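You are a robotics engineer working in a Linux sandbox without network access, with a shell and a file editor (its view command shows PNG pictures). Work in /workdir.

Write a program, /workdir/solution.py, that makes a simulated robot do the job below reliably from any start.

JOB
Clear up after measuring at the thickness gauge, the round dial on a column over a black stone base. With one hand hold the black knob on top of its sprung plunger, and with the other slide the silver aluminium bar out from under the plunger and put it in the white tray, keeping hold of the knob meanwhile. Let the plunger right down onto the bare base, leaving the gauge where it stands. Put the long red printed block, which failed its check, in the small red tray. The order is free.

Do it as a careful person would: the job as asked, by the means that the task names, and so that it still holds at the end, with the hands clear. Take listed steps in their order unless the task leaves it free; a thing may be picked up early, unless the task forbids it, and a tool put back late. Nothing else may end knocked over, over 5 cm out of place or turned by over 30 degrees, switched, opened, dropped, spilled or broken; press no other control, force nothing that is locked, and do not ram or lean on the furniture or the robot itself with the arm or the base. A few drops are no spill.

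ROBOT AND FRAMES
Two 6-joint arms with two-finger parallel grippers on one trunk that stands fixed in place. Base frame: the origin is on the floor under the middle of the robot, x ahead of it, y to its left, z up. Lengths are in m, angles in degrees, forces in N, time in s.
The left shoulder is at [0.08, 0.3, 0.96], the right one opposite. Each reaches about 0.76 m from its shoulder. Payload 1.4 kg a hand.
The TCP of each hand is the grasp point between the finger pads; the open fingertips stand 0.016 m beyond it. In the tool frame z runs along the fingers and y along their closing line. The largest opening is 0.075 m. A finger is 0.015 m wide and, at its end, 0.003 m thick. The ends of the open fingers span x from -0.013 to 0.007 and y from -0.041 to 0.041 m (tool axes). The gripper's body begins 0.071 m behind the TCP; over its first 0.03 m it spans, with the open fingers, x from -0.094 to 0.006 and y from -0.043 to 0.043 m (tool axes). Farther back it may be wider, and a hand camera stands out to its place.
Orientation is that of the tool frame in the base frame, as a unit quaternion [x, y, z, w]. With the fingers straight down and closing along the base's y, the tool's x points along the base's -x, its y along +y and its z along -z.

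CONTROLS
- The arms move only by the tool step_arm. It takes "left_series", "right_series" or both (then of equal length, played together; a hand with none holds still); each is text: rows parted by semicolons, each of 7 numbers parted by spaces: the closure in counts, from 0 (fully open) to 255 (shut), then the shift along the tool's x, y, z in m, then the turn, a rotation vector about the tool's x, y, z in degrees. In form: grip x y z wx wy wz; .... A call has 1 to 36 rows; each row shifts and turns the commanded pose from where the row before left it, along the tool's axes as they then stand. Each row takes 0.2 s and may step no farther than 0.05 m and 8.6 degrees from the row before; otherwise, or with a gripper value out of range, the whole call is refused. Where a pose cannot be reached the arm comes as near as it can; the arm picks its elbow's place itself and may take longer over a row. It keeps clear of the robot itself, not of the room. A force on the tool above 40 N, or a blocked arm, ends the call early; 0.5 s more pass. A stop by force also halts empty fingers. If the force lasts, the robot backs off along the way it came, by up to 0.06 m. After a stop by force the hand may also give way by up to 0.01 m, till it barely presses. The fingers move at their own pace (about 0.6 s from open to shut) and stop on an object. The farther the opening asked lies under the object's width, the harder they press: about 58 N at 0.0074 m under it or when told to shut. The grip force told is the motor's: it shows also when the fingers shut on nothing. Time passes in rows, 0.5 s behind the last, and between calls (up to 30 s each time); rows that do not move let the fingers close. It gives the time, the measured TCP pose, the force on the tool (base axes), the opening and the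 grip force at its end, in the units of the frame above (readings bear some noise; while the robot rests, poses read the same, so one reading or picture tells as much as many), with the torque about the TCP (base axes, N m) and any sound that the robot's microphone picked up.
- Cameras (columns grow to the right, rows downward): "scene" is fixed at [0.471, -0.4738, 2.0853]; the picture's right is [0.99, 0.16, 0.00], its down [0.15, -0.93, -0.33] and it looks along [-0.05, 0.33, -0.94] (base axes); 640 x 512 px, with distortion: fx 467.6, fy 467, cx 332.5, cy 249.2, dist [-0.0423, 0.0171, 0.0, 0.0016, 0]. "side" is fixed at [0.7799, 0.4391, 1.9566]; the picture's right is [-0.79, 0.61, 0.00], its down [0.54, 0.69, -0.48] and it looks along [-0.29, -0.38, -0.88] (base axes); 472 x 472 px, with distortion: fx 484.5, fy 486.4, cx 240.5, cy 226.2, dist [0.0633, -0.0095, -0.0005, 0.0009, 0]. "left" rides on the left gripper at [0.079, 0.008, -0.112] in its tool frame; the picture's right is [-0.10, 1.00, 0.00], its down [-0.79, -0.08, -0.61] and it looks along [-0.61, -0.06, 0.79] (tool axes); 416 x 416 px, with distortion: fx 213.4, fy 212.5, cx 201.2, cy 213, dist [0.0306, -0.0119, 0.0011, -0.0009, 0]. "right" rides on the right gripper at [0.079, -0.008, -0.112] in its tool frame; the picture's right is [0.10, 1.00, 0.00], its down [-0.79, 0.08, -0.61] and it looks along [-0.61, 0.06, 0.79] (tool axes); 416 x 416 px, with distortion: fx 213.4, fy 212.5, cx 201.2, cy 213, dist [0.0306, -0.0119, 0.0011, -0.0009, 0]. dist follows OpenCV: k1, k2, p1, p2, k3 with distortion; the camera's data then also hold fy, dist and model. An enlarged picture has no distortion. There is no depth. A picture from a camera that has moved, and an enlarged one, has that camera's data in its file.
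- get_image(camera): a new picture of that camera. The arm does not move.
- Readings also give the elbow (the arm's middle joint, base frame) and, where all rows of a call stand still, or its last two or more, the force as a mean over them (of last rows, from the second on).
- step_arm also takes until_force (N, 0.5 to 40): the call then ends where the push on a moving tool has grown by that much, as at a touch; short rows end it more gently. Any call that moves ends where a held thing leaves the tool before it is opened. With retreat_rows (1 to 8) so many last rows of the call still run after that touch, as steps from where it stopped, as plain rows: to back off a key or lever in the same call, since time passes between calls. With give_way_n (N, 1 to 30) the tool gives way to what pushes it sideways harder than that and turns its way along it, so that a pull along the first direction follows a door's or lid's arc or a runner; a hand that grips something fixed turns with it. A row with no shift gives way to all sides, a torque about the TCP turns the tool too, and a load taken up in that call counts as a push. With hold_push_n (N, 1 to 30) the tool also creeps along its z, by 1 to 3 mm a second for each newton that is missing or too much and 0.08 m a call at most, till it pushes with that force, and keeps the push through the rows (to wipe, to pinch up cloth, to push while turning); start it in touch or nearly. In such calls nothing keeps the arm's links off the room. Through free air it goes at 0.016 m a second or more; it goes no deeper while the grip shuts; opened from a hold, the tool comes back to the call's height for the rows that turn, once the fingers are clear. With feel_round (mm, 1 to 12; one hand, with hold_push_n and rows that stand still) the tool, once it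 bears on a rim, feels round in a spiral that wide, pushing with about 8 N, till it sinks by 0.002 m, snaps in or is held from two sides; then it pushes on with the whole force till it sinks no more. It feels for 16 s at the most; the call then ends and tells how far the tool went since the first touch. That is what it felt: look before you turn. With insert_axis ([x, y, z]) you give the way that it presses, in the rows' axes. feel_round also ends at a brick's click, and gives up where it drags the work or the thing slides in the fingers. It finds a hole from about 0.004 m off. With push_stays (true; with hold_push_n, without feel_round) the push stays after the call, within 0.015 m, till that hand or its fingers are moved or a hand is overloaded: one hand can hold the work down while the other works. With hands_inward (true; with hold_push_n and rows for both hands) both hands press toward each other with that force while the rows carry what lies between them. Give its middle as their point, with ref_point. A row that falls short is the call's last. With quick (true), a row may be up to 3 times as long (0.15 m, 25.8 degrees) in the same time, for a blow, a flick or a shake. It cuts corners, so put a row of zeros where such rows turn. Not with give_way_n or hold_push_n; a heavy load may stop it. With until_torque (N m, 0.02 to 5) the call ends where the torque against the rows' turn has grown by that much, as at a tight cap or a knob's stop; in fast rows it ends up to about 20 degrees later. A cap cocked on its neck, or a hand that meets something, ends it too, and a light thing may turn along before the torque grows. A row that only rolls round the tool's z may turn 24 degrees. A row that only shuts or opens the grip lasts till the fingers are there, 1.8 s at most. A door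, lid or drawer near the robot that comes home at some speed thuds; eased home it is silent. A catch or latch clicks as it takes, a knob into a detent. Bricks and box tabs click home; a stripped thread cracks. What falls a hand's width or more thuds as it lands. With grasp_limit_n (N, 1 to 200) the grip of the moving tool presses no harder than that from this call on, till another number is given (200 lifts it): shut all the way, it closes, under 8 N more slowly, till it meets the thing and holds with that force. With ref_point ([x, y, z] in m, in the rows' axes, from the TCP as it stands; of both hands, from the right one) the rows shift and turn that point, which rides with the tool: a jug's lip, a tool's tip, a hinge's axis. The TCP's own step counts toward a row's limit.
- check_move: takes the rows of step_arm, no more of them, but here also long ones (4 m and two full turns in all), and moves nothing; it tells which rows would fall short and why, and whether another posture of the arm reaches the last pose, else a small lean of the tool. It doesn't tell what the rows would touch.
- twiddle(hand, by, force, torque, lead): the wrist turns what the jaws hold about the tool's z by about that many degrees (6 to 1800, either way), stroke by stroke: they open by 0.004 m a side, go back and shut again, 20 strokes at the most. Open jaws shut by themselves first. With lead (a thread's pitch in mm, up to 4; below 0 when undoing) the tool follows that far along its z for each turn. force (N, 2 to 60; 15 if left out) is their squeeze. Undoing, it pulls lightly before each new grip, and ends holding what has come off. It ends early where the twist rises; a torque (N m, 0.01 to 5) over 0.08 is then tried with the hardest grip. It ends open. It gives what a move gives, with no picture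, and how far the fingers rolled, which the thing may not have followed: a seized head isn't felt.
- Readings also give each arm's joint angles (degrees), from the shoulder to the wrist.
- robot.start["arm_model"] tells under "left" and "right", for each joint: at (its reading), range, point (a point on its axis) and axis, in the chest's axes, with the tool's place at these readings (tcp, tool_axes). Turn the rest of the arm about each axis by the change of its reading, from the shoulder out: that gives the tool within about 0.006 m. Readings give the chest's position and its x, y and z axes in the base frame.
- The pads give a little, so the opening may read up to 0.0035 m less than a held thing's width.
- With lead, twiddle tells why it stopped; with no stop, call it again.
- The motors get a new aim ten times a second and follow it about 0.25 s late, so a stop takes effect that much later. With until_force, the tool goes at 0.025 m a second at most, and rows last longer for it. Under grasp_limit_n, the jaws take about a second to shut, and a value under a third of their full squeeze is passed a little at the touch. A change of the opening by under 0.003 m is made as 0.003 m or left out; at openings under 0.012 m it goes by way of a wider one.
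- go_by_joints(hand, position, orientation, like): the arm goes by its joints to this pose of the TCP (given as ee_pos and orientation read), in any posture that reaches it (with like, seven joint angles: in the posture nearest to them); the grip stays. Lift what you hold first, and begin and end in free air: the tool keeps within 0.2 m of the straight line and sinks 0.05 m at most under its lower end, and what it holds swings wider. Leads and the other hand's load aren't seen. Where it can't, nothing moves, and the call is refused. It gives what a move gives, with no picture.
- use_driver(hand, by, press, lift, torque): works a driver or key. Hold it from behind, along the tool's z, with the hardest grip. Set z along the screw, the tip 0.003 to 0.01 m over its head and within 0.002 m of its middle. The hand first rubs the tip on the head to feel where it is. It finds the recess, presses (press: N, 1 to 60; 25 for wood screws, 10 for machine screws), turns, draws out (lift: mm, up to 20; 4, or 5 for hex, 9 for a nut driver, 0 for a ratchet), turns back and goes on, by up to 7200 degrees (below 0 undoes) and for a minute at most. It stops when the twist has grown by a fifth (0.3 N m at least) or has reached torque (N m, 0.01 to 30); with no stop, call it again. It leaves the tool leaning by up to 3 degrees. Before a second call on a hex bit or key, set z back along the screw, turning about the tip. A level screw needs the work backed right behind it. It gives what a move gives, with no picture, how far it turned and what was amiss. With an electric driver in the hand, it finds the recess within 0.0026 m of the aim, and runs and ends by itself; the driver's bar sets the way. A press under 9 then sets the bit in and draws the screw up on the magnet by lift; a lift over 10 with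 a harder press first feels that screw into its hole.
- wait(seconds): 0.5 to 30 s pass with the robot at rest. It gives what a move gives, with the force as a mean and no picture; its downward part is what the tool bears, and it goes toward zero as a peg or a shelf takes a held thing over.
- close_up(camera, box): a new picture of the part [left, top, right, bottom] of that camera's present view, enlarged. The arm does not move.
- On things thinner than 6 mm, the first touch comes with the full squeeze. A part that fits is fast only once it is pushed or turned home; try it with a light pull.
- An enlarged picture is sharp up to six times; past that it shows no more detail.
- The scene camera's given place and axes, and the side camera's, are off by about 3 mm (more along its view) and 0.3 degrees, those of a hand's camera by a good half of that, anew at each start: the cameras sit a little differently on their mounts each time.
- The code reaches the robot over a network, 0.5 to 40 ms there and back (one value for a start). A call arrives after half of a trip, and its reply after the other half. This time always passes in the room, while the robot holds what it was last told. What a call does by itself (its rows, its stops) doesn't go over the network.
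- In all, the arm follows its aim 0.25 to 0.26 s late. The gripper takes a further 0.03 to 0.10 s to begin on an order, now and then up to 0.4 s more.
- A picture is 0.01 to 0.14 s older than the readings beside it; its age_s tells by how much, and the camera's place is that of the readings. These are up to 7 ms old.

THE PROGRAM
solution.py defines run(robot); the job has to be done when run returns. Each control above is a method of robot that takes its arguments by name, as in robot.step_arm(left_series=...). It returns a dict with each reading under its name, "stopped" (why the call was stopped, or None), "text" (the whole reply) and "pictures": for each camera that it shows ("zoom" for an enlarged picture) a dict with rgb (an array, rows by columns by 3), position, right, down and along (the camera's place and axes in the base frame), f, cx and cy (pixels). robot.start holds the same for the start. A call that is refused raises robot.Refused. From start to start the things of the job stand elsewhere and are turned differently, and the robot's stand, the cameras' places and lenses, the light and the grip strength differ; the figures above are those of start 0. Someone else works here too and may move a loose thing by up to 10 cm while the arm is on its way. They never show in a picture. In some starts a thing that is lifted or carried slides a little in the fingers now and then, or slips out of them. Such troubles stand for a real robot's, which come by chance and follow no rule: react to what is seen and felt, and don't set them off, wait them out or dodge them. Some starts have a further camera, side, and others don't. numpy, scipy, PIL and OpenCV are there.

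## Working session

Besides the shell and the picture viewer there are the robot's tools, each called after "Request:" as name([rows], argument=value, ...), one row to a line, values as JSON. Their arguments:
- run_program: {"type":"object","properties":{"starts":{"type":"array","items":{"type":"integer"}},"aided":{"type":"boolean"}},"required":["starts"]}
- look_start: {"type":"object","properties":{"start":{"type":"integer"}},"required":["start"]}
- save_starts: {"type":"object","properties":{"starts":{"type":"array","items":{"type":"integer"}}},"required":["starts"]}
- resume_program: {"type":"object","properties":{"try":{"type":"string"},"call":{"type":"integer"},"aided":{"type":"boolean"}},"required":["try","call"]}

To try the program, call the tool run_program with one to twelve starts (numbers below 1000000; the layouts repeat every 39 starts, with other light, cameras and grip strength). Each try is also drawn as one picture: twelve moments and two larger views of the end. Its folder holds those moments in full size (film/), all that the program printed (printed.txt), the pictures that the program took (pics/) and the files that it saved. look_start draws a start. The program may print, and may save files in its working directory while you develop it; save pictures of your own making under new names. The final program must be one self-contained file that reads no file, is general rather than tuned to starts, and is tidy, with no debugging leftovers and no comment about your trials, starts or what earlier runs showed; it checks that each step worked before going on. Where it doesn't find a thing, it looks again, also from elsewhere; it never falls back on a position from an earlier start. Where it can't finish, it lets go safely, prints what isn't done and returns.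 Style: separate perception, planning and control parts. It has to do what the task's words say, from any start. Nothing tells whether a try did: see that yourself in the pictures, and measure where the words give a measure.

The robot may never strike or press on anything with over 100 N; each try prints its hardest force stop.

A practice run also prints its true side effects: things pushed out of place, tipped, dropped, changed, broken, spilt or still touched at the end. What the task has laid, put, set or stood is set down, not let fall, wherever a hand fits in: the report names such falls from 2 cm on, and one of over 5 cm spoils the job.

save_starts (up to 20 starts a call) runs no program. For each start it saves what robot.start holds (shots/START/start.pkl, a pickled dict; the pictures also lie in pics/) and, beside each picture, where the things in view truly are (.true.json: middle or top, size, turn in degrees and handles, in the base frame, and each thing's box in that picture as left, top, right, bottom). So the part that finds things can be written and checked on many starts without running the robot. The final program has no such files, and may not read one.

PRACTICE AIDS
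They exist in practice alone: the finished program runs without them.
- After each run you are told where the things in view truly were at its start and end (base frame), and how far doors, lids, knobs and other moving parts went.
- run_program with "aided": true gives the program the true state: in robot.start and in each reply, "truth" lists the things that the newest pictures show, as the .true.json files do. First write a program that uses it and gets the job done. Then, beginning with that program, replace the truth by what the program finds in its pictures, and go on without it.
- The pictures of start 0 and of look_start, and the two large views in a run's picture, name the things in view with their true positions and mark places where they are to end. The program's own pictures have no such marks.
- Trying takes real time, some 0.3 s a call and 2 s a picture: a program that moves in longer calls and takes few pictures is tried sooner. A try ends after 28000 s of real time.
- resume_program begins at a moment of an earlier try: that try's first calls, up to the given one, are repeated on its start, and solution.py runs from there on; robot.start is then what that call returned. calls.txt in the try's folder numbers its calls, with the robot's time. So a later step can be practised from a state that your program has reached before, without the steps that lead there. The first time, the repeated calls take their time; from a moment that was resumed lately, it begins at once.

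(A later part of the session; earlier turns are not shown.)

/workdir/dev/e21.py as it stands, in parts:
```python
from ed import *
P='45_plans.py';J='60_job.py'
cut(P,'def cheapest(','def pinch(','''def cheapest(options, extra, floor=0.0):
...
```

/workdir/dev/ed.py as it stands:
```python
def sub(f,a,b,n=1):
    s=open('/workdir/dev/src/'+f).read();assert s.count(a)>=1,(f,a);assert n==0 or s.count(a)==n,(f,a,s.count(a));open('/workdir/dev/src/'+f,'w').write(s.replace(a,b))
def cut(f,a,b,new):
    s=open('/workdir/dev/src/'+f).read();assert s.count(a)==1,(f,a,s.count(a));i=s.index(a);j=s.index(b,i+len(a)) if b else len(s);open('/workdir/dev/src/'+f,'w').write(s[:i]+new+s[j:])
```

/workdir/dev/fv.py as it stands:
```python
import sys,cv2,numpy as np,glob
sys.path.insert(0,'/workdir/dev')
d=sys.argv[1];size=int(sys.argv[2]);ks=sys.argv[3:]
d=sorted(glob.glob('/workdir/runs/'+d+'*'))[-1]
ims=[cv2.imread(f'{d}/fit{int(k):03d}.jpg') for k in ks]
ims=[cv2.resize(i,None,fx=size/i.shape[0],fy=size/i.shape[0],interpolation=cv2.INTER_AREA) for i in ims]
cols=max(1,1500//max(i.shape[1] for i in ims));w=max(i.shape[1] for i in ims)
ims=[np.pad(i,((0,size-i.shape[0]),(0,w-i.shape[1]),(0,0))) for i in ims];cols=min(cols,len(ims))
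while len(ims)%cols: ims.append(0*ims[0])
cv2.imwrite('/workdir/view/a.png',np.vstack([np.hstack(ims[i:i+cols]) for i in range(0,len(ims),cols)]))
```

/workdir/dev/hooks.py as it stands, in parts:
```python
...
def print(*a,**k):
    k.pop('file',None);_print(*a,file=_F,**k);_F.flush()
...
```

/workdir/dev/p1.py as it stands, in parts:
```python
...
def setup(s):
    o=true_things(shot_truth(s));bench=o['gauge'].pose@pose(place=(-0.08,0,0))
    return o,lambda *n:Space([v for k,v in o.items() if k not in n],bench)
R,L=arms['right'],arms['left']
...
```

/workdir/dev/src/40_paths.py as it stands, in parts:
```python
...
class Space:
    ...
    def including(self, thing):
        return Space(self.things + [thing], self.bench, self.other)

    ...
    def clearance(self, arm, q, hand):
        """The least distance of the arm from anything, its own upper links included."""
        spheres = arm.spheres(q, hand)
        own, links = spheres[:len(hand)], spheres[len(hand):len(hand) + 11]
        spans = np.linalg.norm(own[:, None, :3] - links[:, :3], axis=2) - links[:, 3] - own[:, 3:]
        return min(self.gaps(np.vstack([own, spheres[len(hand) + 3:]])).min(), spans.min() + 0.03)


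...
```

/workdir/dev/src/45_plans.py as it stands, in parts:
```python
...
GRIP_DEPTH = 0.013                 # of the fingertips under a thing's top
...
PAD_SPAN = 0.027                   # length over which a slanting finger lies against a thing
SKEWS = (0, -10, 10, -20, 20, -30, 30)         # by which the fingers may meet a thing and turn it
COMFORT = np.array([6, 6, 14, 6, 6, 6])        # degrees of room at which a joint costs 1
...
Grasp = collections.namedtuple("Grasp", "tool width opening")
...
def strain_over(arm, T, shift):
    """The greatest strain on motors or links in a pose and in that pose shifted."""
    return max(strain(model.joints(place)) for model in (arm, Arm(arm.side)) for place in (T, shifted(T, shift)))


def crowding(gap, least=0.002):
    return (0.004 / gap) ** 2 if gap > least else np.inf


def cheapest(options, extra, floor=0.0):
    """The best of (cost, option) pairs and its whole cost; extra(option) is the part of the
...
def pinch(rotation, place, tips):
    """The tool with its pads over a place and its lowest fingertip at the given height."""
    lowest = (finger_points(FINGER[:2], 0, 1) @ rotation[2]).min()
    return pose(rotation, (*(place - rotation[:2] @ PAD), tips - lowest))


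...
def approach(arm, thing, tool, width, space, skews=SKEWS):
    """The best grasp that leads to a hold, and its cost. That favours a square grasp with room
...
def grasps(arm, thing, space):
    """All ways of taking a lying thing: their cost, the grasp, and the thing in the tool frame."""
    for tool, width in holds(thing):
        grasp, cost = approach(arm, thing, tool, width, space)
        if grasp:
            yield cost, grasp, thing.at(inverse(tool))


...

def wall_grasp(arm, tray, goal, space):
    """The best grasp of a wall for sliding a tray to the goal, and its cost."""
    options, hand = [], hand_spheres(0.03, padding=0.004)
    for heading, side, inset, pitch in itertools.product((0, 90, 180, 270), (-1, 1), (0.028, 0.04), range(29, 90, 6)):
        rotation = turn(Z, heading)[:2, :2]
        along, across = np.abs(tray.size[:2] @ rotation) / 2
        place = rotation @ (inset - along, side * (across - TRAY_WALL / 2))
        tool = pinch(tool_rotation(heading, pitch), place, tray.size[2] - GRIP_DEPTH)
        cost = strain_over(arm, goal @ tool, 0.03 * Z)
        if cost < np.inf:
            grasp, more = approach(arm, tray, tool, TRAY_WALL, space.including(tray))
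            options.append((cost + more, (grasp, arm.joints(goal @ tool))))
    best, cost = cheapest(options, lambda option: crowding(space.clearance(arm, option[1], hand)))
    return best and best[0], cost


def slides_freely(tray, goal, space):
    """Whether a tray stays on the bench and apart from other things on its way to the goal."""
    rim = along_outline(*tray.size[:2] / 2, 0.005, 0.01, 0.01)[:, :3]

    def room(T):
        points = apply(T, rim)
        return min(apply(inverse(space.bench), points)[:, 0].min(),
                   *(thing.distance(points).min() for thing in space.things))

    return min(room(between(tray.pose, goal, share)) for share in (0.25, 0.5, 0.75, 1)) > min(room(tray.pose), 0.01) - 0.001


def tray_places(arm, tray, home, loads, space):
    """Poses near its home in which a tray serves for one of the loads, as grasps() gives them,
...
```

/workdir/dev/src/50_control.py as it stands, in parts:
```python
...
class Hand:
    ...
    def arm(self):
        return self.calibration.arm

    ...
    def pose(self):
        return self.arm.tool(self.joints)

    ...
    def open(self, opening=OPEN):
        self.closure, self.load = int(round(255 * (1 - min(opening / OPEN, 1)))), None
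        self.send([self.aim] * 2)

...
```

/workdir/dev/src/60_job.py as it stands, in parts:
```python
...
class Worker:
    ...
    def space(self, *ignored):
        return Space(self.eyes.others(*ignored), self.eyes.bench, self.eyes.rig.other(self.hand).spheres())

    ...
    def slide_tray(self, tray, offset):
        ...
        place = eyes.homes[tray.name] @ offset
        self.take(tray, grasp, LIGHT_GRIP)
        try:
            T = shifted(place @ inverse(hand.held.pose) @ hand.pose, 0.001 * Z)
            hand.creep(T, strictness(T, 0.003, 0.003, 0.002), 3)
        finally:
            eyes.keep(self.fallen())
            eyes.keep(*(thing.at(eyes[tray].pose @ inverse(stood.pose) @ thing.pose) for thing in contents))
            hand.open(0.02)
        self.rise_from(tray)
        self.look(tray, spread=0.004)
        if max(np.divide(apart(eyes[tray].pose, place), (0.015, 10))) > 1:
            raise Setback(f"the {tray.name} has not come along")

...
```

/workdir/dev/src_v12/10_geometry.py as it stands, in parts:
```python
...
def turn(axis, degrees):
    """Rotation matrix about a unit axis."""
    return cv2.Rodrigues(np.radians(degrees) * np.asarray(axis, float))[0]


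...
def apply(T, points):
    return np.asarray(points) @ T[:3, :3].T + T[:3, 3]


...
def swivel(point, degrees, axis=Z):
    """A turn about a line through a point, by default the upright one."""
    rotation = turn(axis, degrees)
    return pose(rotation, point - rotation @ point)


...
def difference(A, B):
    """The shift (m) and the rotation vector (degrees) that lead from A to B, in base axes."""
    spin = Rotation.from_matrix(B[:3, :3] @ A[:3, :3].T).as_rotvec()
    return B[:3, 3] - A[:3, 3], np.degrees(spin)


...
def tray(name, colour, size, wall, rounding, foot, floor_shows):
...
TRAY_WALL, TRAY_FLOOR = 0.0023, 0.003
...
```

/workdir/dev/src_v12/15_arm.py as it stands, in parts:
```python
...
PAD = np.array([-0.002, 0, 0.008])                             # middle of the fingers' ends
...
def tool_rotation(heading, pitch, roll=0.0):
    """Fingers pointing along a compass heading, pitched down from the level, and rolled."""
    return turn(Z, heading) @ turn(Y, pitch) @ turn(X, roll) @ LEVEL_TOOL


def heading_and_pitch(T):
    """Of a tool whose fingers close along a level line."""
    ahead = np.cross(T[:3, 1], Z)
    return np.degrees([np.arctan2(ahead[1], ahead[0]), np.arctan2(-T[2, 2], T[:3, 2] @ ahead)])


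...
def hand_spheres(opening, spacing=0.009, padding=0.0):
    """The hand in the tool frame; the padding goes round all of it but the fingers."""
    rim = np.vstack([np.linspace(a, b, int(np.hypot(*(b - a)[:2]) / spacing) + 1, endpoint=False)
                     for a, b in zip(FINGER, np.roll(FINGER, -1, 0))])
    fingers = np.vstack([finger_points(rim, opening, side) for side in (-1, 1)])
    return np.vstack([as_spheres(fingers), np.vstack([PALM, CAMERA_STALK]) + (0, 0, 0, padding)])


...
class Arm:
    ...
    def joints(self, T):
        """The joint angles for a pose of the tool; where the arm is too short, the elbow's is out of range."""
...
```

```bash
cd /workdir/dev; export OMP_NUM_THREADS=1 OPENBLAS_NUM_THREADS=1; cat > f2.py <<'E'
from p1 import *
o,sp=setup(32);T=o['red tray']
loads=sorted(grasps(R,o['block'],sp('block')),key=lambda w:w[0]);print([(round(float(c),1),int(g.width*1000),int(heading_and_pitch(g.tool)[1])) for c,g,l in loads])
for c,G in tray_places(R,T,T.pose,loads,sp('red tray')):
    if c<99: print('%.1f'%c,difference(T.pose,G),wall_grasp(R,T,G,sp('red tray'))[1])
for heading, side, inset, pitch in itertools.product((0, 90, 180, 270), (-1, 1), (0.016,0.022,0.028), range(17, 45, 4)):
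    rotation = turn(Z, heading)[:2, :2]
    along, across = np.abs(T.size[:2] @ rotation) / 2
    tool = pinch(tool_rotation(heading, pitch), rotation @ (inset - along, side * (across - TRAY_WALL / 2)), T.size[2] - GRIP_DEPTH)
    g,c=approach(R,T,tool,TRAY_WALL,sp())
    if g: print(heading,side,inset,pitch,'%.1f'%c,heading_and_pitch(g.tool),np.round(R.joints(T.pose@g.tool)))
E
python f2.py
```

```text
[(0.6, 40, 54), (0.6, 40, 59), (0.6, 40, 49), (0.7, 40, 44), (0.8, 40, 64), (0.8, 40, 39), (1.0, 40, 59), (1.0, 40, 54), (1.0, 40, 34), (1.0, 40, 49), (1.1, 40, 44), (1.2, 40, 39), (1.3, 40, 34), (2.2, 70, 44), (2.2, 70, 49), (2.2, 70, 39), (2.4, 70, 34), (2.5, 70, 54), (3.9, 40, 69), (3.9, 70, 114), (3.9, 70, 119), (4.1, 70, 124), (4.2, 70, 109), (6.6, 40, 114), (6.9, 40, 109)]
5.2 (array([-0.0164,  0.0115,  0.    ]), array([  0.,   0., -22.])) inf
5.3 (array([-0.01  ,  0.0173,  0.    ]), array([  0.,   0., -22.])) inf
5.5 (array([-0.0197,  0.0035,  0.    ]), array([  0.,   0., -22.])) inf
4.7 (array([-0.0286,  0.0201,  0.    ]), array([  0.,   0., -22.])) inf
6.7 (array([-0.0286,  0.0201,  0.    ]), array([  0.,   0., -11.])) inf
6.4 (array([-0.0286,  0.0201,  0.    ]), array([ 0.,  0., 11.])) inf
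5.8 (array([-0.0286,  0.0201,  0.    ]), array([ 0.,  0., 22.])) inf
4.7 (array([-0.0174,  0.0304,  0.    ]), array([  0.,   0., -22.])) inf
6.5 (array([-0.0174,  0.0304,  0.    ]), array([  0.,   0., -11.])) inf
6.0 (array([-0.0174,  0.0304,  0.    ]), array([ 0.,  0., 22.])) inf
4.8 (array([-0.0345,  0.0062,  0.    ]), array([  0.,   0., -22.])) inf
7.1 (array([-0.0345,  0.0062,  0.    ]), array([ 0.,  0., 11.])) inf
5.9 (array([-0.0345,  0.0062,  0.    ]), array([ 0.,  0., 22.])) inf
```

```bash
cd /workdir/dev; export OMP_NUM_THREADS=1 OPENBLAS_NUM_THREADS=1; cat > f2.py <<'E'
from p1 import *
o,sp=setup(32);T=o['red tray'];S=sp();res=[]
for heading, side, inset, pitch,depth,skew,op in itertools.product((0, 90, 180, 270), (-1, 1), (0.012,0.016,0.02,0.024,0.028), range(21, 45, 3),(0.007,0.009),(0,-15,15,-30,30,-45,45),(0.016,0.022,0.028)):
    rotation = turn(Z, heading)[:2, :2]
    along, across = np.abs(T.size[:2] @ rotation) / 2
    tool = pinch(tool_rotation(heading, pitch), rotation @ (inset - along, side * (across - TRAY_WALL / 2)), T.size[2] - depth)
    P=T.pose@swivel(apply(tool,PAD),skew)@tool
    if abs(heading_and_pitch(P)[0]+35)>50: continue
    c=strain_over(R,P,0.03*Z)
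    if c<np.inf:
        g=S.clearance(R,R.joints(P),hand_spheres(op,0.003,0.003))
        if g>0.0015: res.append((round(float(c+crowding(g,0)),1),heading,side,inset,pitch,depth,skew,op,round(float(g*1000),1),round(float(R.joints(P)[2]))))
for r in sorted(res)[:14]: print(r)
E
python f2.py
```

```text
(1.8, 270, -1, 0.028, 33, 0.007, 30, 0.028, 4.0, 39)
(2.0, 270, -1, 0.024, 33, 0.007, 15, 0.022, 4.1, 38)
(2.1, 270, -1, 0.024, 33, 0.007, 15, 0.016, 3.9, 38)
(2.1, 270, -1, 0.024, 33, 0.007, 15, 0.028, 3.8, 38)
(2.6, 270, -1, 0.024, 33, 0.007, 30, 0.022, 2.8, 43)
(2.6, 270, -1, 0.028, 33, 0.007, 30, 0.022, 3.0, 39)
(2.8, 270, -1, 0.02, 33, 0.007, 15, 0.016, 2.7, 41)
(3.0, 270, -1, 0.02, 33, 0.007, 15, 0.022, 2.6, 41)
(3.3, 0, 1, 0.028, 27, 0.007, -30, 0.028, 2.4, 45)
(3.3, 0, 1, 0.028, 30, 0.007, -30, 0.028, 3.1, 36)
(3.3, 270, -1, 0.024, 33, 0.007, 30, 0.028, 2.4, 43)
(3.8, 270, -1, 0.024, 33, 0.009, 15, 0.022, 2.4, 38)
(3.9, 270, -1, 0.024, 33, 0.009, 15, 0.016, 2.3, 38)
(3.9, 270, -1, 0.028, 33, 0.009, 30, 0.028, 2.2, 40)
```

```bash
cd /workdir/dev; export OMP_NUM_THREADS=1 OPENBLAS_NUM_THREADS=1; python - <<'E'
from ed import *
P='45_plans.py'
cut(P,'def wall_grasp(','def slides_freely','''def wall_holds(tray):
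    """Tool poses for pinching a wall of a tray from above, some way in from its nearer end, with
    their costs."""
    for heading, side in itertools.product((0, 90, 180, 270), (-1, 1)):
        rotation = turn(Z, heading)[:2, :2]
        along, across = np.abs(tray.size[:2] @ rotation) / 2
        for pitch, (inset, depth) in itertools.product(range(27, 90, 6), ((0.024, 0.007), (0.028, 0.007), (0.036, 0.012))):
            place = rotation @ (inset - along, side * (across - TRAY_WALL / 2))
            yield 0.014 / depth + ((pitch - 65) / 45) ** 2, pinch(tool_rotation(heading, pitch), place, tray.size[2] - depth)


def wall_grasp(arm, tray, goal, space):
    """The best grasp of a wall for sliding a tray to the goal, and its cost."""
    options, hand, crowded = [], hand_spheres(WALL_GAP, 0.003, 0.003), space.including(tray)
    for cost, tool in wall_holds(tray):
        cost += strain_over(arm, goal @ tool, 0.03 * Z)
        for skew in (0, -15, 15, -30, 30) if cost < np.inf else ():
            first = swivel(apply(tool, PAD), skew) @ tool
            options.append((cost + strain_over(arm, tray.pose @ first, 0.03 * Z) + (skew / 25) ** 2, (first, tool)))

    def extra(option):
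        first, last = arm.joints(tray.pose @ option[0]), arm.joints(goal @ option[1])
        return crowding(crowded.clearance(arm, first, hand)) + crowding(space.clearance(arm, last, hand))

    best, cost = cheapest(options, extra)
    return best and Grasp(best[0], TRAY_WALL, WALL_GAP), cost


''')
sub(P,'SKEWS = (','WALL_GAP = 0.028                   # opening of the fingers that go down round a wall\nSKEWS = (')
sub('60_job.py','hand.open(0.02)\n','hand.open(WALL_GAP - 0.008)\n')
E
python p3.py 32 4 > /tmp/a.txt 2>&1 & python p3.py 7 > /tmp/b.txt 2>&1; wait; cat /tmp/a.txt /tmp/b.txt | grep -v grasps; ./mk.sh
```

```text
  red 6.5686052710672245 (array([-0.0286,  0.0201,  0.    ]), array([  0.,   0., -22.])) pinch 7.6 [-30.  27.] 0.028 [-41.4258  65.0324  44.6196  12.3651  58.9042 -17.8974] 6s
   c 3.5 w40 sk  0 p 34 x  0 room 58 > p 22 room 40 fall 13
32 bar 11.6 place 2.0 [ 0. 34.] -48
4 bar 11.6 place inf [ 0. 34.] -48
  white 5.9 (array([-0.1143,  0.0808,  0.    ]), array([ 0.,  0., 22.])) [inf, np.float64(1.8121738721525642)] [inf, np.float64(1.8121738721525626)] 28s
  bar 11.6 place 1.9 fall 12
  red 6.470160600244387 (array([-0.0157,  0.0123,  0.    ]), array([  0.,   0., -22.])) pinch 3.6 [165.  33.] 0.028 [-44.7115  64.6622  40.7713  27.4899  53.1052 -29.1762] 3s
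   c 3.5 w40 sk 10 p 39 x-19 room 34 > p 27 room 55 fall 17
7 bar 13.4 place inf [ 0. 30.] -48
  white 5.9 (array([-0.1056,  0.0919,  0.    ]), array([0., 0., 0.])) [inf, np.float64(1.5960332751484065)] [inf, np.float64(1.6719270421154886)] 34s
  bar 13.4 place 2.1 fall 13
2378 ../solution.py
```

Request:
run_program(starts=[199,202,227,155], aided=true)

```text
start 199: the program ran to its end; ended at 283 s after 55 calls; force stops 0; side effects: none; picture: runs/014_start199/film.png
truly, at the start (base frame, m): thickness gauge lifting knob middle [0.547, -0.32, 1.087], slid to 0.0195 (shut 0.0, open 0.04); profile offcut middle [0.552, -0.31, 0.91], turned -90.0 degrees; flake tray middle [0.699, -0.152, 0.88], turned -23.0 degrees; rough printed block middle [0.622, -0.587, 0.872], turned 72.0 degrees; red parts tray middle [0.621, -0.712, 0.873], turned 180.0 degrees; thickness gauge zero button middle [0.53, -0.32, 1.003], slid to -0.0 (shut 0.0, open 0.003); thickness gauge middle [0.58, -0.32, 0.975], turned -90.0 degrees; assembly bench swatches drawer middle [0.696, 0.33, 0.745], slid to 0.0 (shut 0.0, open 0.33); thickness gauge power switch middle [0.61, -0.32, 1.037], turned to -12.0 degrees (shut -12.0, open 12.0); flexible printed bumper middle [0.8, 0.27, 0.87]; flexible printed bumper middle [0.8, 0.37, 0.87]; assembly bench fittings drawer middle [0.696, -0.22, 0.745], slid to 0.0 (shut 0.0, open 0.33)
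truly, at the end (base frame, m): thickness gauge lifting knob middle [0.547, -0.32, 1.087], slid to 0.0195 (shut 0.0, open 0.04); profile offcut middle [0.552, -0.31, 0.91], turned -90.0 degrees; flake tray middle [0.699, -0.152, 0.88], turned -23.0 degrees; rough printed block middle [0.697, -0.635, 0.872], turned 74.0 degrees; red parts tray middle [0.621, -0.712, 0.873], turned 180.0 degrees; thickness gauge zero button middle [0.53, -0.32, 1.003], slid to -0.0 (shut 0.0, open 0.003); thickness gauge power switch middle [0.61, -0.32, 1.037], turned to -12.0 degrees (shut -12.0, open 12.0); thickness gauge middle [0.58, -0.32, 0.975], turned -90.0 degrees
truly, parts that move: thickness gauge lifting knob slides from 0 (shut) to 40 (open) mm: 19.5 at the start, 19.5 to 19.5 on the way, 19.5 at the end; thickness gauge zero button slides from 0 (shut) to 3 (open) mm: -0 at the start, -0 to -0 on the way, -0 at the end; assembly bench swatches drawer slides from 0 (shut) to 330 (open) mm: 0 at the start, 0 to 0 on the way, 0 at the end; thickness gauge power switch turns from -12 (shut) to 12 (open) degrees: -12 at the start, -12 to -12 on the way, -12 at the end; assembly bench fittings drawer slides from 0 (shut) to 330 (open) mm: 0 at the start, 0 to 0 on the way, 0 at the end; assembly bench prints drawer slides from 0 (shut) to 330 (open) mm: 0 at the start, 0 to 0 on the way, 0 at the end
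  22.0 the block is not where it was
  22.0 the block or the red tray is out of reach
  22.0 the block is out of reach
  22.0 the block or the red tray is out of reach
  22.0 the block is out of reach
  22.0 the block or the red tray is out of reach
  22.0 the block is out of reach
  22.0 the block or the red tray is out of reach
  22.0 the block is out of reach
  22.0 the block or the red tray is out of reach
  22.0 the block is out of reach
  22.0 the block or the red tray is out of reach
  22.0 the block is out of reach
NOT DONE putting the block in the red tray the block is out of reach
  62.3 the right arm has no free way
  97.2 the right arm has no free way
 132.4 the right arm has no free way
 167.6 the right arm has no free way
 202.8 the right arm has no free way
 238.5 the right arm has no free way
 274.1 the right arm has no free way
NOT DONE putting the bar in the white tray the right arm has no free way

start 202: the program ran to its end; ended at 683 s after 870 calls; force stops 0; side effects: rough block tipped; rough block on the floor; reject tray was pushed out of place; reject tray was dropped, not set down; picture: runs/014_start202/film.png
truly, at the start (base frame, m): thickness gauge lifting knob middle [0.497, -0.37, 1.087], slid to 0.0195 (shut 0.0, open 0.04); profile offcut middle [0.502, -0.36, 0.91], turned -90.0 degrees; flake tray middle [0.656, -0.219, 0.88], turned 177.0 degrees; rough printed block middle [0.665, -0.595, 0.872], turned -144.0 degrees; red parts tray middle [0.596, -0.72, 0.873], turned -164.0 degrees; assembly bench swatches drawer middle [0.646, 0.28, 0.745], slid to 0.0 (shut 0.0, open 0.33); flexible printed bumper middle [0.75, 0.32, 0.87]; flexible printed bumper middle [0.75, 0.22, 0.87]; thickness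 gauge zero button middle [0.48, -0.37, 1.003], slid to -0.0 (shut 0.0, open 0.003); thickness gauge middle [0.53, -0.37, 0.975], turned -90.0 degrees; spool rewinder crank middle [0.835, 0.287, 0.934], turned to 0.0 degrees (shut 0.0, open 360.0); printed housing middle [0.79, 0.1, 0.869], turned -90.0 degrees
truly, at the end (base frame, m): thickness gauge lifting knob middle [0.497, -0.37, 1.067], slid to -0.0 (shut 0.0, open 0.04); profile offcut middle [0.649, -0.219, 0.874], turned -52.0 degrees; flake tray middle [0.653, -0.22, 0.88], turned 177.0 degrees; rough printed block middle [0.34, -0.221, 0.02], turned -71.0 degrees; red parts tray middle [0.387, 0.127, 0.013], turned 148.0 degrees; thickness gauge zero button middle [0.48, -0.37, 1.003], slid to -0.0 (shut 0.0, open 0.003); thickness gauge power switch middle [0.56, -0.37, 1.037], turned to -12.0 degrees (shut -12.0, open 12.0); thickness gauge middle [0.53, -0.37, 0.975], turned -90.0 degrees; assembly bench fittings drawer middle [0.646, -0.27, 0.745], slid to 0.0 (shut 0.0, open 0.33); assembly bench swatches drawer middle [0.646, 0.28, 0.745], slid to 0.0 (shut 0.0, open 0.33); printed bracket middle [0.75, -0.33, 0.877], turned -90.0 degrees; flexible printed bumper middle [0.75, 0.32, 0.87]; flexible printed bumper middle [0.75, 0.22, 0.87]
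truly, parts that move: thickness gauge lifting knob slides from 0 (shut) to 40 (open) mm: 19.5 at the start, -0 to 33.9 on the way, -0 at the end; assembly bench swatches drawer slides from 0 (shut) to 330 (open) mm: 0 at the start, 0 to 0 on the way, 0 at the end; thickness gauge zero button slides from 0 (shut) to 3 (open) mm: -0 at the start, -0 to -0 on the way, -0 at the end; spool rewinder crank turns from 0 (shut) to 360 (open) degrees: 0 at the start, 0 to 0 on the way, 0 at the end; thickness gauge power switch turns from -12 (shut) to 12 (open) degrees: -12 at the start, -12 to -12 on the way, -12 at the end; assembly bench prints drawer slides from 0 (shut) to 330 (open) mm: 0 at the start, 0 to 0 on the way, 0 at the end; assembly bench fittings drawer slides from 0 (shut) to 330 (open) mm: 0 at the start, 0 to 0 on the way, 0 at the end; second printed roller bearing slides from 0 (shut) to 6 (open) mm: 0 at the start, 0 to 0 on the way, 0 at the end
   5.7 the block or the red tray is out of reach
 169.0 the red tray is not where it was
 232.4 the block or the red tray is out of reach
 232.4 the block is out of reach
 289.0 the block or the red tray is out of reach
 289.0 the red tray cannot be brought within reach
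 346.3 the block or the red tray is out of reach
 346.3 the block is out of reach
 368.6 the block or the red tray is out of reach
 368.6 the block is out of reach
 392.7 the block or the red tray is out of reach
 392.7 the block is out of reach
 417.8 the block or the red tray is out of reach
 417.8 the block is out of reach
NOT DONE putting the block in the red tray the block is out of reach
 680.6 the red tray is out of reach
 680.6 the red tray is out of reach
 680.6 the red tray is out of reach
NOT DONE sliding the red tray back the red tray is out of reach

start 227: the program ran to its end; ended at 325 s after 265 calls; force stops 0; side effects: none; picture: runs/014_start227/film.png
truly, at the start (base frame, m): thickness gauge lifting knob middle [0.547, -0.32, 1.087], slid to 0.0195 (shut 0.0, open 0.04); profile offcut middle [0.552, -0.31, 0.91], turned -90.0 degrees; flake tray middle [0.611, -0.04, 0.88], turned 111.0 degrees; rough printed block middle [0.554, -0.512, 0.872], turned 37.0 degrees; red parts tray middle [0.647, -0.713, 0.873], turned 24.0 degrees; thickness gauge zero button middle [0.53, -0.32, 1.003], slid to -0.0 (shut 0.0, open 0.003); thickness gauge middle [0.58, -0.32, 0.975], turned -90.0 degrees; assembly bench swatches drawer middle [0.696, 0.33, 0.745], slid to 0.0 (shut 0.0, open 0.33); thickness gauge power switch middle [0.61, -0.32, 1.037], turned to -12.0 degrees (shut -12.0, open 12.0); flexible printed bumper middle [0.8, 0.27, 0.87]; flexible printed bumper middle [0.8, 0.37, 0.87]; assembly bench fittings drawer middle [0.696, -0.22, 0.745], slid to 0.0 (shut 0.0, open 0.33)
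truly, at the end (base frame, m): thickness gauge lifting knob middle [0.547, -0.32, 1.067], slid to -0.0 (shut 0.0, open 0.04); profile offcut middle [0.617, -0.037, 0.874], turned -25.0 degrees; flake tray middle [0.611, -0.04, 0.88], turned 111.0 degrees; rough printed block middle [0.645, -0.707, 0.876], turned 106.0 degrees; red parts tray middle [0.644, -0.709, 0.873], turned 14.0 degrees; thickness gauge zero button middle [0.531, -0.32, 1.003], slid to -0.0 (shut 0.0, open 0.003); thickness gauge middle [0.58, -0.32, 0.975], turned -90.0 degrees; thickness gauge power switch middle [0.61, -0.32, 1.037], turned to -12.0 degrees (shut -12.0, open 12.0); assembly bench swatches drawer middle [0.696, 0.33, 0.745], slid to 0.0 (shut 0.0, open 0.33)
truly, parts that move: thickness gauge lifting knob slides from 0 (shut) to 40 (open) mm: 19.5 at the start, -0 to 31.4 on the way, -0 at the end; thickness gauge zero button slides from 0 (shut) to 3 (open) mm: -0 at the start, -0 to -0 on the way, -0 at the end; assembly bench swatches drawer slides from 0 (shut) to 330 (open) mm: 0 at the start, 0 to 0 on the way, 0 at the end; thickness gauge power switch turns from -12 (shut) to 12 (open) degrees: -12 at the start, -12 to -12 on the way, -12 at the end; assembly bench fittings drawer slides from 0 (shut) to 330 (open) mm: 0 at the start, 0 to 0 on the way, 0 at the end; assembly bench prints drawer slides from 0 (shut) to 330 (open) mm: 0 at the start, 0 to 0 on the way, 0 at the end; cell tester cradle spring contact slides from 0 (shut) to 5 (open) mm: -0 at the start, -0 to -0 on the way, -0 at the end; second printed roller bearing slides from 0 (shut) to 6 (open) mm: 0 at the start, 0 to 0 on the way, 0 at the end
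   4.4 the block or the red tray is out of reach
 121.0 the block is not squarely between the fingers
 148.0 the block is not squarely between the fingers
 162.3 the block or the red tray is out of reach
 162.3 the red tray cannot be brought within reach
 166.7 the block or the red tray is out of reach
 166.7 the red tray cannot be brought within reach
 174.2 the block or the red tray is out of reach
 174.2 the red tray cannot be brought within reach
 181.9 the block or the red tray is out of reach
 181.9 the red tray cannot be brought within reach
 190.0 the block or the red tray is out of reach
 190.0 the red tray cannot be brought within reach
NOT DONE putting the block in the red tray the red tray cannot be brought within reach

start 155: the program ran to its end; ended at 212 s after 186 calls; force stops 0; side effects: none; picture: runs/014_start155/film.png
truly, at the start (base frame, m): thickness gauge lifting knob middle [0.547, -0.02, 1.087], slid to 0.0195 (shut 0.0, open 0.04); profile offcut middle [0.552, -0.01, 0.91], turned -90.0 degrees; flake tray middle [0.665, 0.287, 0.88], turned 101.0 degrees; rough printed block middle [0.722, -0.261, 0.872], turned 140.0 degrees; red parts tray middle [0.693, -0.372, 0.873], turned -20.0 degrees; thickness gauge zero button middle [0.53, -0.02, 1.003], slid to -0.0 (shut 0.0, open 0.003); thickness gauge middle [0.58, -0.02, 0.975], turned -90.0 degrees; assembly bench prints drawer middle [0.696, -0.47, 0.745], slid to 0.0 (shut 0.0, open 0.33); thickness gauge power switch middle [0.61, -0.02, 1.037], turned to -12.0 degrees (shut -12.0, open 12.0); assembly bench fittings drawer middle [0.696, 0.08, 0.745], slid to 0.0 (shut 0.0, open 0.33); printed gear middle [0.81, 0.27, 0.869], turned -90.0 degrees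; printed knob middle [0.8, -0.17, 0.871], turned -90.0 degrees; ribbon roll middle [0.83, -0.34, 0.881], turned -90.0 degrees; ribbon roll middle [0.83, -0.25, 0.881], turned -90.0 degrees; printed housing middle [0.83, 0.36, 0.869], turned -90.0 degrees; battery cell middle [0.815, -0.46, 0.869], turned -90.0 degrees
truly, at the end (base frame, m): thickness gauge lifting knob middle [0.547, -0.02, 1.067], slid to -0.0 (shut 0.0, open 0.04); profile offcut middle [0.667, 0.287, 0.874], turned -24.0 degrees; flake tray middle [0.665, 0.287, 0.88], turned 101.0 degrees; rough printed block middle [0.697, -0.371, 0.876], turned 73.0 degrees; red parts tray middle [0.697, -0.374, 0.873], turned -18.0 degrees; thickness gauge zero button middle [0.53, -0.02, 1.003], slid to -0.0 (shut 0.0, open 0.003); thickness gauge middle [0.58, -0.02, 0.975], turned -90.0 degrees; thickness gauge power switch middle [0.61, -0.02, 1.037], turned to -12.0 degrees (shut -12.0, open 12.0)
truly, parts that move: thickness gauge lifting knob slides from 0 (shut) to 40 (open) mm: 19.5 at the start, -0 to 32.2 on the way, -0 at the end; thickness gauge zero button slides from 0 (shut) to 3 (open) mm: -0 at the start, -0 to -0 on the way, -0 at the end; assembly bench prints drawer slides from 0 (shut) to 330 (open) mm: 0 at the start, 0 to 0 on the way, 0 at the end; thickness gauge power switch turns from -12 (shut) to 12 (open) degrees: -12 at the start, -12 to -12 on the way, -12 at the end; assembly bench fittings drawer slides from 0 (shut) to 330 (open) mm: 0 at the start, 0 to 0 on the way, 0 at the end; cell tester cradle spring contact slides from 0 (shut) to 5 (open) mm: -0 at the start, -0 to -0 on the way, -0 at the end; second printed roller bearing slides from 0 (shut) to 6 (open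) mm: 0 at the start, 0 to 0 on the way, 0 at the end; first printed roller bearing slides from 0 (shut) to 6 (open) mm: 0 at the start, 0 to 0 on the way, 0 at the end
  25.0 the block is not where it was
```

```bash
cd /workdir/runs; awk '$1+0<=235' 014_start202/log.txt | grep -vE "settle|creep" | cut -c1-125 | sed 's/own.*//' | head -90
```

```text
   5.7 locate r gauge
   5.7   examine#0 scene gauge 0.69 [ 0.522 -0.374  0.975] 0 [0.69 0.69 0.61]
   5.7   examine#1 scene red tray 0.75 [ 0.588 -0.724  0.873] 16 [0.75]
   5.7   examine#3 scene block 0.64 [ 0.657 -0.599  0.872] -53 [0.39]
   5.7   examine#4 scene white tray 0.90 [ 0.647 -0.224  0.88 ] 87 [0.9]
   5.7 put r block,red tray
   5.7 locate r red tray
   5.7   examine#5 scene red tray 0.75 [ 0.588 -0.724  0.873] 16 [0.75]
   5.7 locate r block
   5.7   examine#7 scene block 0.64 [ 0.657 -0.599  0.872] -53 [0.39]
   5.7 pick r block,red tray
   5.7 SETBACK the block or the red tray is out of reach
   5.7 stand_d
   5.7 slide_tray r red tray
  20.9 view r red tray
  24.3   mount right 0.87 [-1.3  1.2  0.8]
  24.3   look#9 r red tray 1 [0.74] [251] corr [-14.4 -10.    1.2] [ 0.9 -1.3 -1.8] 
  24.3 reach_d
  27.9   look#10 r red tray 1 [0.78] [331] corr [0.4 3.3 1.2] [ 0.4 -0.2 -0.3] 
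  27.9 align r red tray
  29.1   look#11 r red tray 1 [0.77] [333] corr [0.2 0.6 0.1] [ 0.1  0.  -0.1] 
  29.1 descend r 
  34.1 take r red tray
  37.1    grip r (20,) 2.2 19.6
  41.3 rise_from r red tray
  43.2 depart r 
  44.7   look#12 r red tray 1 [0.72] [269] corr [-0.1  0.2  0.1] [ 0.2 -0.1 -0.1] 
  44.7 park r 
  52.6 put r block,red tray
  52.6 locate r red tray
  52.6   examine#13 scene red tray 0.76 [ 0.574 -0.713  0.873] -4 [0.76]
  52.6 locate r block
  52.6   examine#15 scene block 0.64 [ 0.657 -0.599  0.872] -53 [0.39]
  52.6 pick r block,red tray
  52.6    plan choose_grasp w40 o71 hp[10. 39.] x-19
  54.9 view r block
  62.0   look#16 r block 1 [0.86] [336] corr [-3.   4.7  5. ] [ 0.5 -0.9  0.5] 
  62.0   examine#17 side red tray 0.82 [ 0.582 -0.71   0.873] -4 [0.82]
  62.0    plan choose_grasp w40 o75 hp[20. 39.] x-19
  62.0 reach_d
  65.2   look#18 r block 1 [0.89] [352] corr [ 0.4 -0.7 -1.5] [-0.1  0.1 -0.2] 
  65.2 align r block
  67.4   look#19 r block 1 [0.89] [365] corr [-0.8 -1.1 -0.6] [-0.   0.1 -0.1] 
  67.4 descend r 
  71.6 take r block
  73.9    grip r (40,) 40.3 35.7
  73.9 depart r 
  75.8 lay r red tray
  79.3    load 0.60/90 0.87/95 [10.2  0.2 -6.2] 14.5
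  79.3   look#20 r red tray 1 [0.7] [263] corr [ 2.7 -0.7 -1.7] [-0.5  0.2 -0. ] 
  79.3 align r red tray
  84.3    load 0.83/117 [-0.   0.1 -0. ] 0.3
  84.3   look#21 r red tray 1 [0.73] [357] corr [-1.5 -2.8 -0.8] [-0.  -0.2  0.2] 
  85.6    load 0.87/129 [ 0.1  0.2 -0.1] 0.2
  85.6   look#22 r red tray 1 [0.74] [380] corr [-0.5 -1.  -0.3] [ 0.   0.1 -0. ] 
  89.7    load 0.88/130 [-0.1  0.1 -0.1] 0.1
  89.7   look#23 r red tray 1 [0.73] [389] corr [-0.1  0.2 -0.4] [ 0.1  0.1 -0. ] 
  89.7 descend r 
 100.5 let_go r 
 101.6 rise_from r red tray
 103.6 depart r 
 105.2 sees_inside r block,red tray
 105.2   look#24 r red tray,block 2 [0.63 0.44] [297  54] corr [ 0.5  0.8 -0.2] [ 0.2 -0.3  0.1] 
 105.2   inside#25 True 0.92/136 [ 0.584 -0.708  0.888]
 105.2 locate r red tray
 105.2 view r red tray
 109.3   look#26 r red tray 1 [0.79] [290] corr [-0.3  0.5  2. ] [-0.4 -0.1 -0. ] 
 109.3 sees_inside r block,red tray
 109.3   look#27 r red tray,block 2 [0.79 0.78] [305 194] corr [ 0.  -0.1  0.1] [-0. -0. -0.] 
 109.3   inside#28 True 0.81/164 [ 0.578 -0.707  0.888]
 109.3 pick r block,red tray
 109.3    plan choose_grasp w40 o71 hp[10. 44.] x0
 113.4 view r red tray,block
 115.6   look#29 r red tray,block 2 [0.75 0.83] [318 239] corr [ 0.3  0.4 -1. ] [-0.   0.2  0.1] 
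 115.6   examine#30 scene red tray 0.69 [ 0.575 -0.713  0.873] -4 [0.69]
 115.6    plan choose_grasp w40 o71 hp[10. 44.] x0
 115.6 reach_d
 119.8   look#31 r red tray,block 2 [0.69 0.84] [191 190] corr [ 1.3  0.7 -0.3] [0.4 0.1 0. ] 
 119.8 align r red tray,block
 127.7   look#32 r red tray,block 2 [0.74 0.77] [199 198] corr [-1.  -1.2 -0.1] [-0.1  0.1  0. ] 
 127.7 descend r 
 132.9 take r block
 138.9    grip r (40,) 42.7 34.6
 138.9 depart r 
 141.3 lay r red tray
 143.3    load 0.37/104 0.45/108 [0. 0. 0.] 0.0
 143.3   look#33 r red tray 1 [0.69] [301] corr [-2.  -4.5  0.2] [-0.2 -0.1 -1.6] 
 143.3 align r red tray
 146.6    load 0.38/110 0.42/110 [0. 0. 0.] 0.0
 146.6   look#34 r red tray 1 [0.64] [316] corr [0.8 0.4 1. ] [ 0.  -0.1 -0.1] 
```

View /workdir/runs/014_start202/film.png

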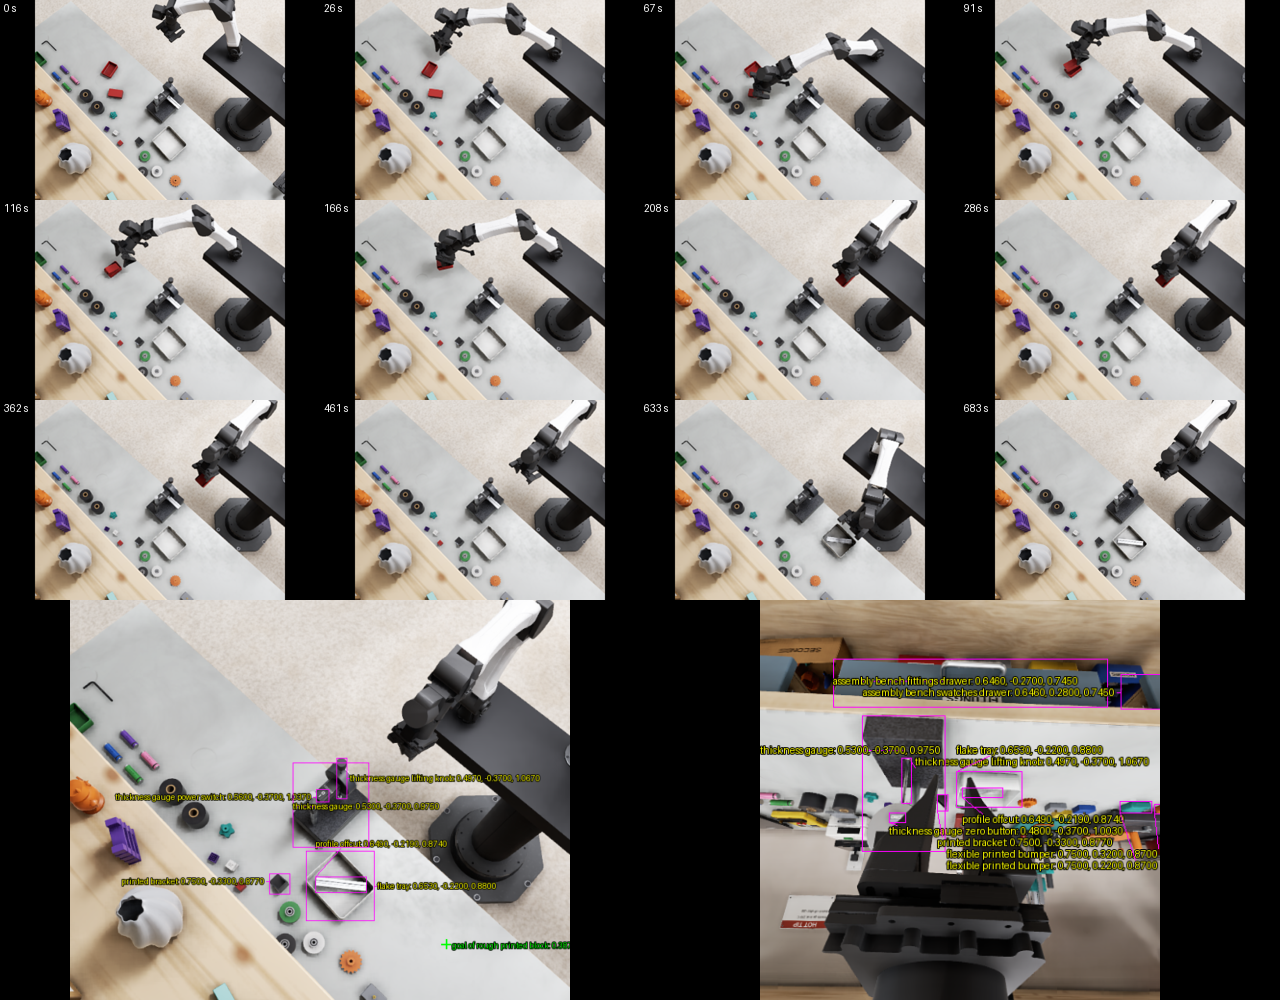

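```bash
cd /workdir/dev; python fv.py 014_start202 370 20 23 25 28 32 33 35 37; cd ../runs;  awk '$1+0>=89 && $1+0<=104' 014_start202/log.txt | cut -c1-110; awk '$1+0>=146 && $1+0<=200' 014_start202/log.txt | grep -vE "settle|creep" | cut -c1-110 | sed 's/own.*//' | head -24
```

```text
  89.7    settle r 4 [1.  1.9 1.6] -> [-0.9  0.6  0.8] 0.7
  89.7    load 0.88/130 [-0.1  0.1 -0.1] 0.1
  89.7   look#23 r red tray 1 [0.73] [389] corr [-0.1  0.2 -0.4] [ 0.1  0.1 -0. ] own [-0. -0. -0.]
  89.7 descend r 
  92.0    settle r 1 [-0.5  0.5 -5.5] -> [ 0.5 -0.2  0.5] 0.2
  92.0    creep r 2 len 8 off [0.3 0.5] F [2.1, -2.8, 0.8]
  93.9    settle r 1 [-0.5 -0.1 -5.2] -> [ 0.3 -0.2 -2.7] 0.9
  93.9    creep r 2 len 6 off [3.2 1.2] F [1.2, -1.8, 0.7]
  95.8    creep r 2 len 9 off [0.7 0.2] F [-1.2, 0.4, 0.2]
  97.6    creep r 2 len 9 off [0.4 0.8] F [-8.4, 7.7, -0.2]
  99.5    settle r 1 [-1.4  1.1 -5.3] -> [-2.1  2.1 -5.3] 1.8
  99.5    creep r 2 len 7 off [4.1 5.1] F [-6.1, 6.6, 0.9]
 100.5 let_go r 
 101.6 rise_from r red tray
 103.6    creep r 2 len 12 off [3.2 2.7] F [-8.9, 8.7, -2.6]
 103.6 depart r 
 146.6    load 0.38/110 0.42/110 [0. 0. 0.] 0.0
 146.6   look#34 r red tray 1 [0.64] [316] corr [0.8 0.4 1. ] [ 0.  -0.1 -0.1] 
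 146.6 descend r 
 154.8 let_go r 
 155.7 rise_from r red tray
 157.7 depart r 
 158.8 sees_inside r block,red tray
 158.8   look#35 r red tray,block 0 [0.22 0.64] [158 189] corr [0. 0. 0.] [0. 0. 0.] 
 161.8   look#36 r red tray,block 2 [0.68 0.62] [195 193] corr [ -2.7   2.2 -15.1] [ 0.9  1.4 -0.2] 
 161.8   inside#37 True 0.75/153 [ 0.551 -0.711  0.877]
 161.8 locate r red tray
 161.8 view r red tray
 166.2   look#38 r red tray 0 [0.18] [316] corr [0. 0. 0.] [0. 0. 0.] 
 169.0   look#39 r red tray 0 [0.21] [315] corr [0. 0. 0.] [0. 0. 0.] 
 169.0 SETBACK the red tray is not where it was
 169.0 recover l 
 169.0 recover r 
 169.0 put r block,red tray
 169.0 locate r red tray
 169.0   examine#40 scene red tray 0.02 [ 0.562 -0.719  0.873] -1 [0.07]
 169.0   examine#41 scene red tray 0.11 [0.238 0.005 0.873] -10 [0.37]
 169.0   examine#42 scene red tray 0.09 [ 0.24  -0.014  0.873] -2 [0.34]
 169.0   examine#43 scene red tray 0.09 [ 0.309 -0.02   0.873] -4 [0.3]
 169.0   examine#44 side red tray 0.29 [ 0.942 -0.224  0.873] -89 [0.37]
```

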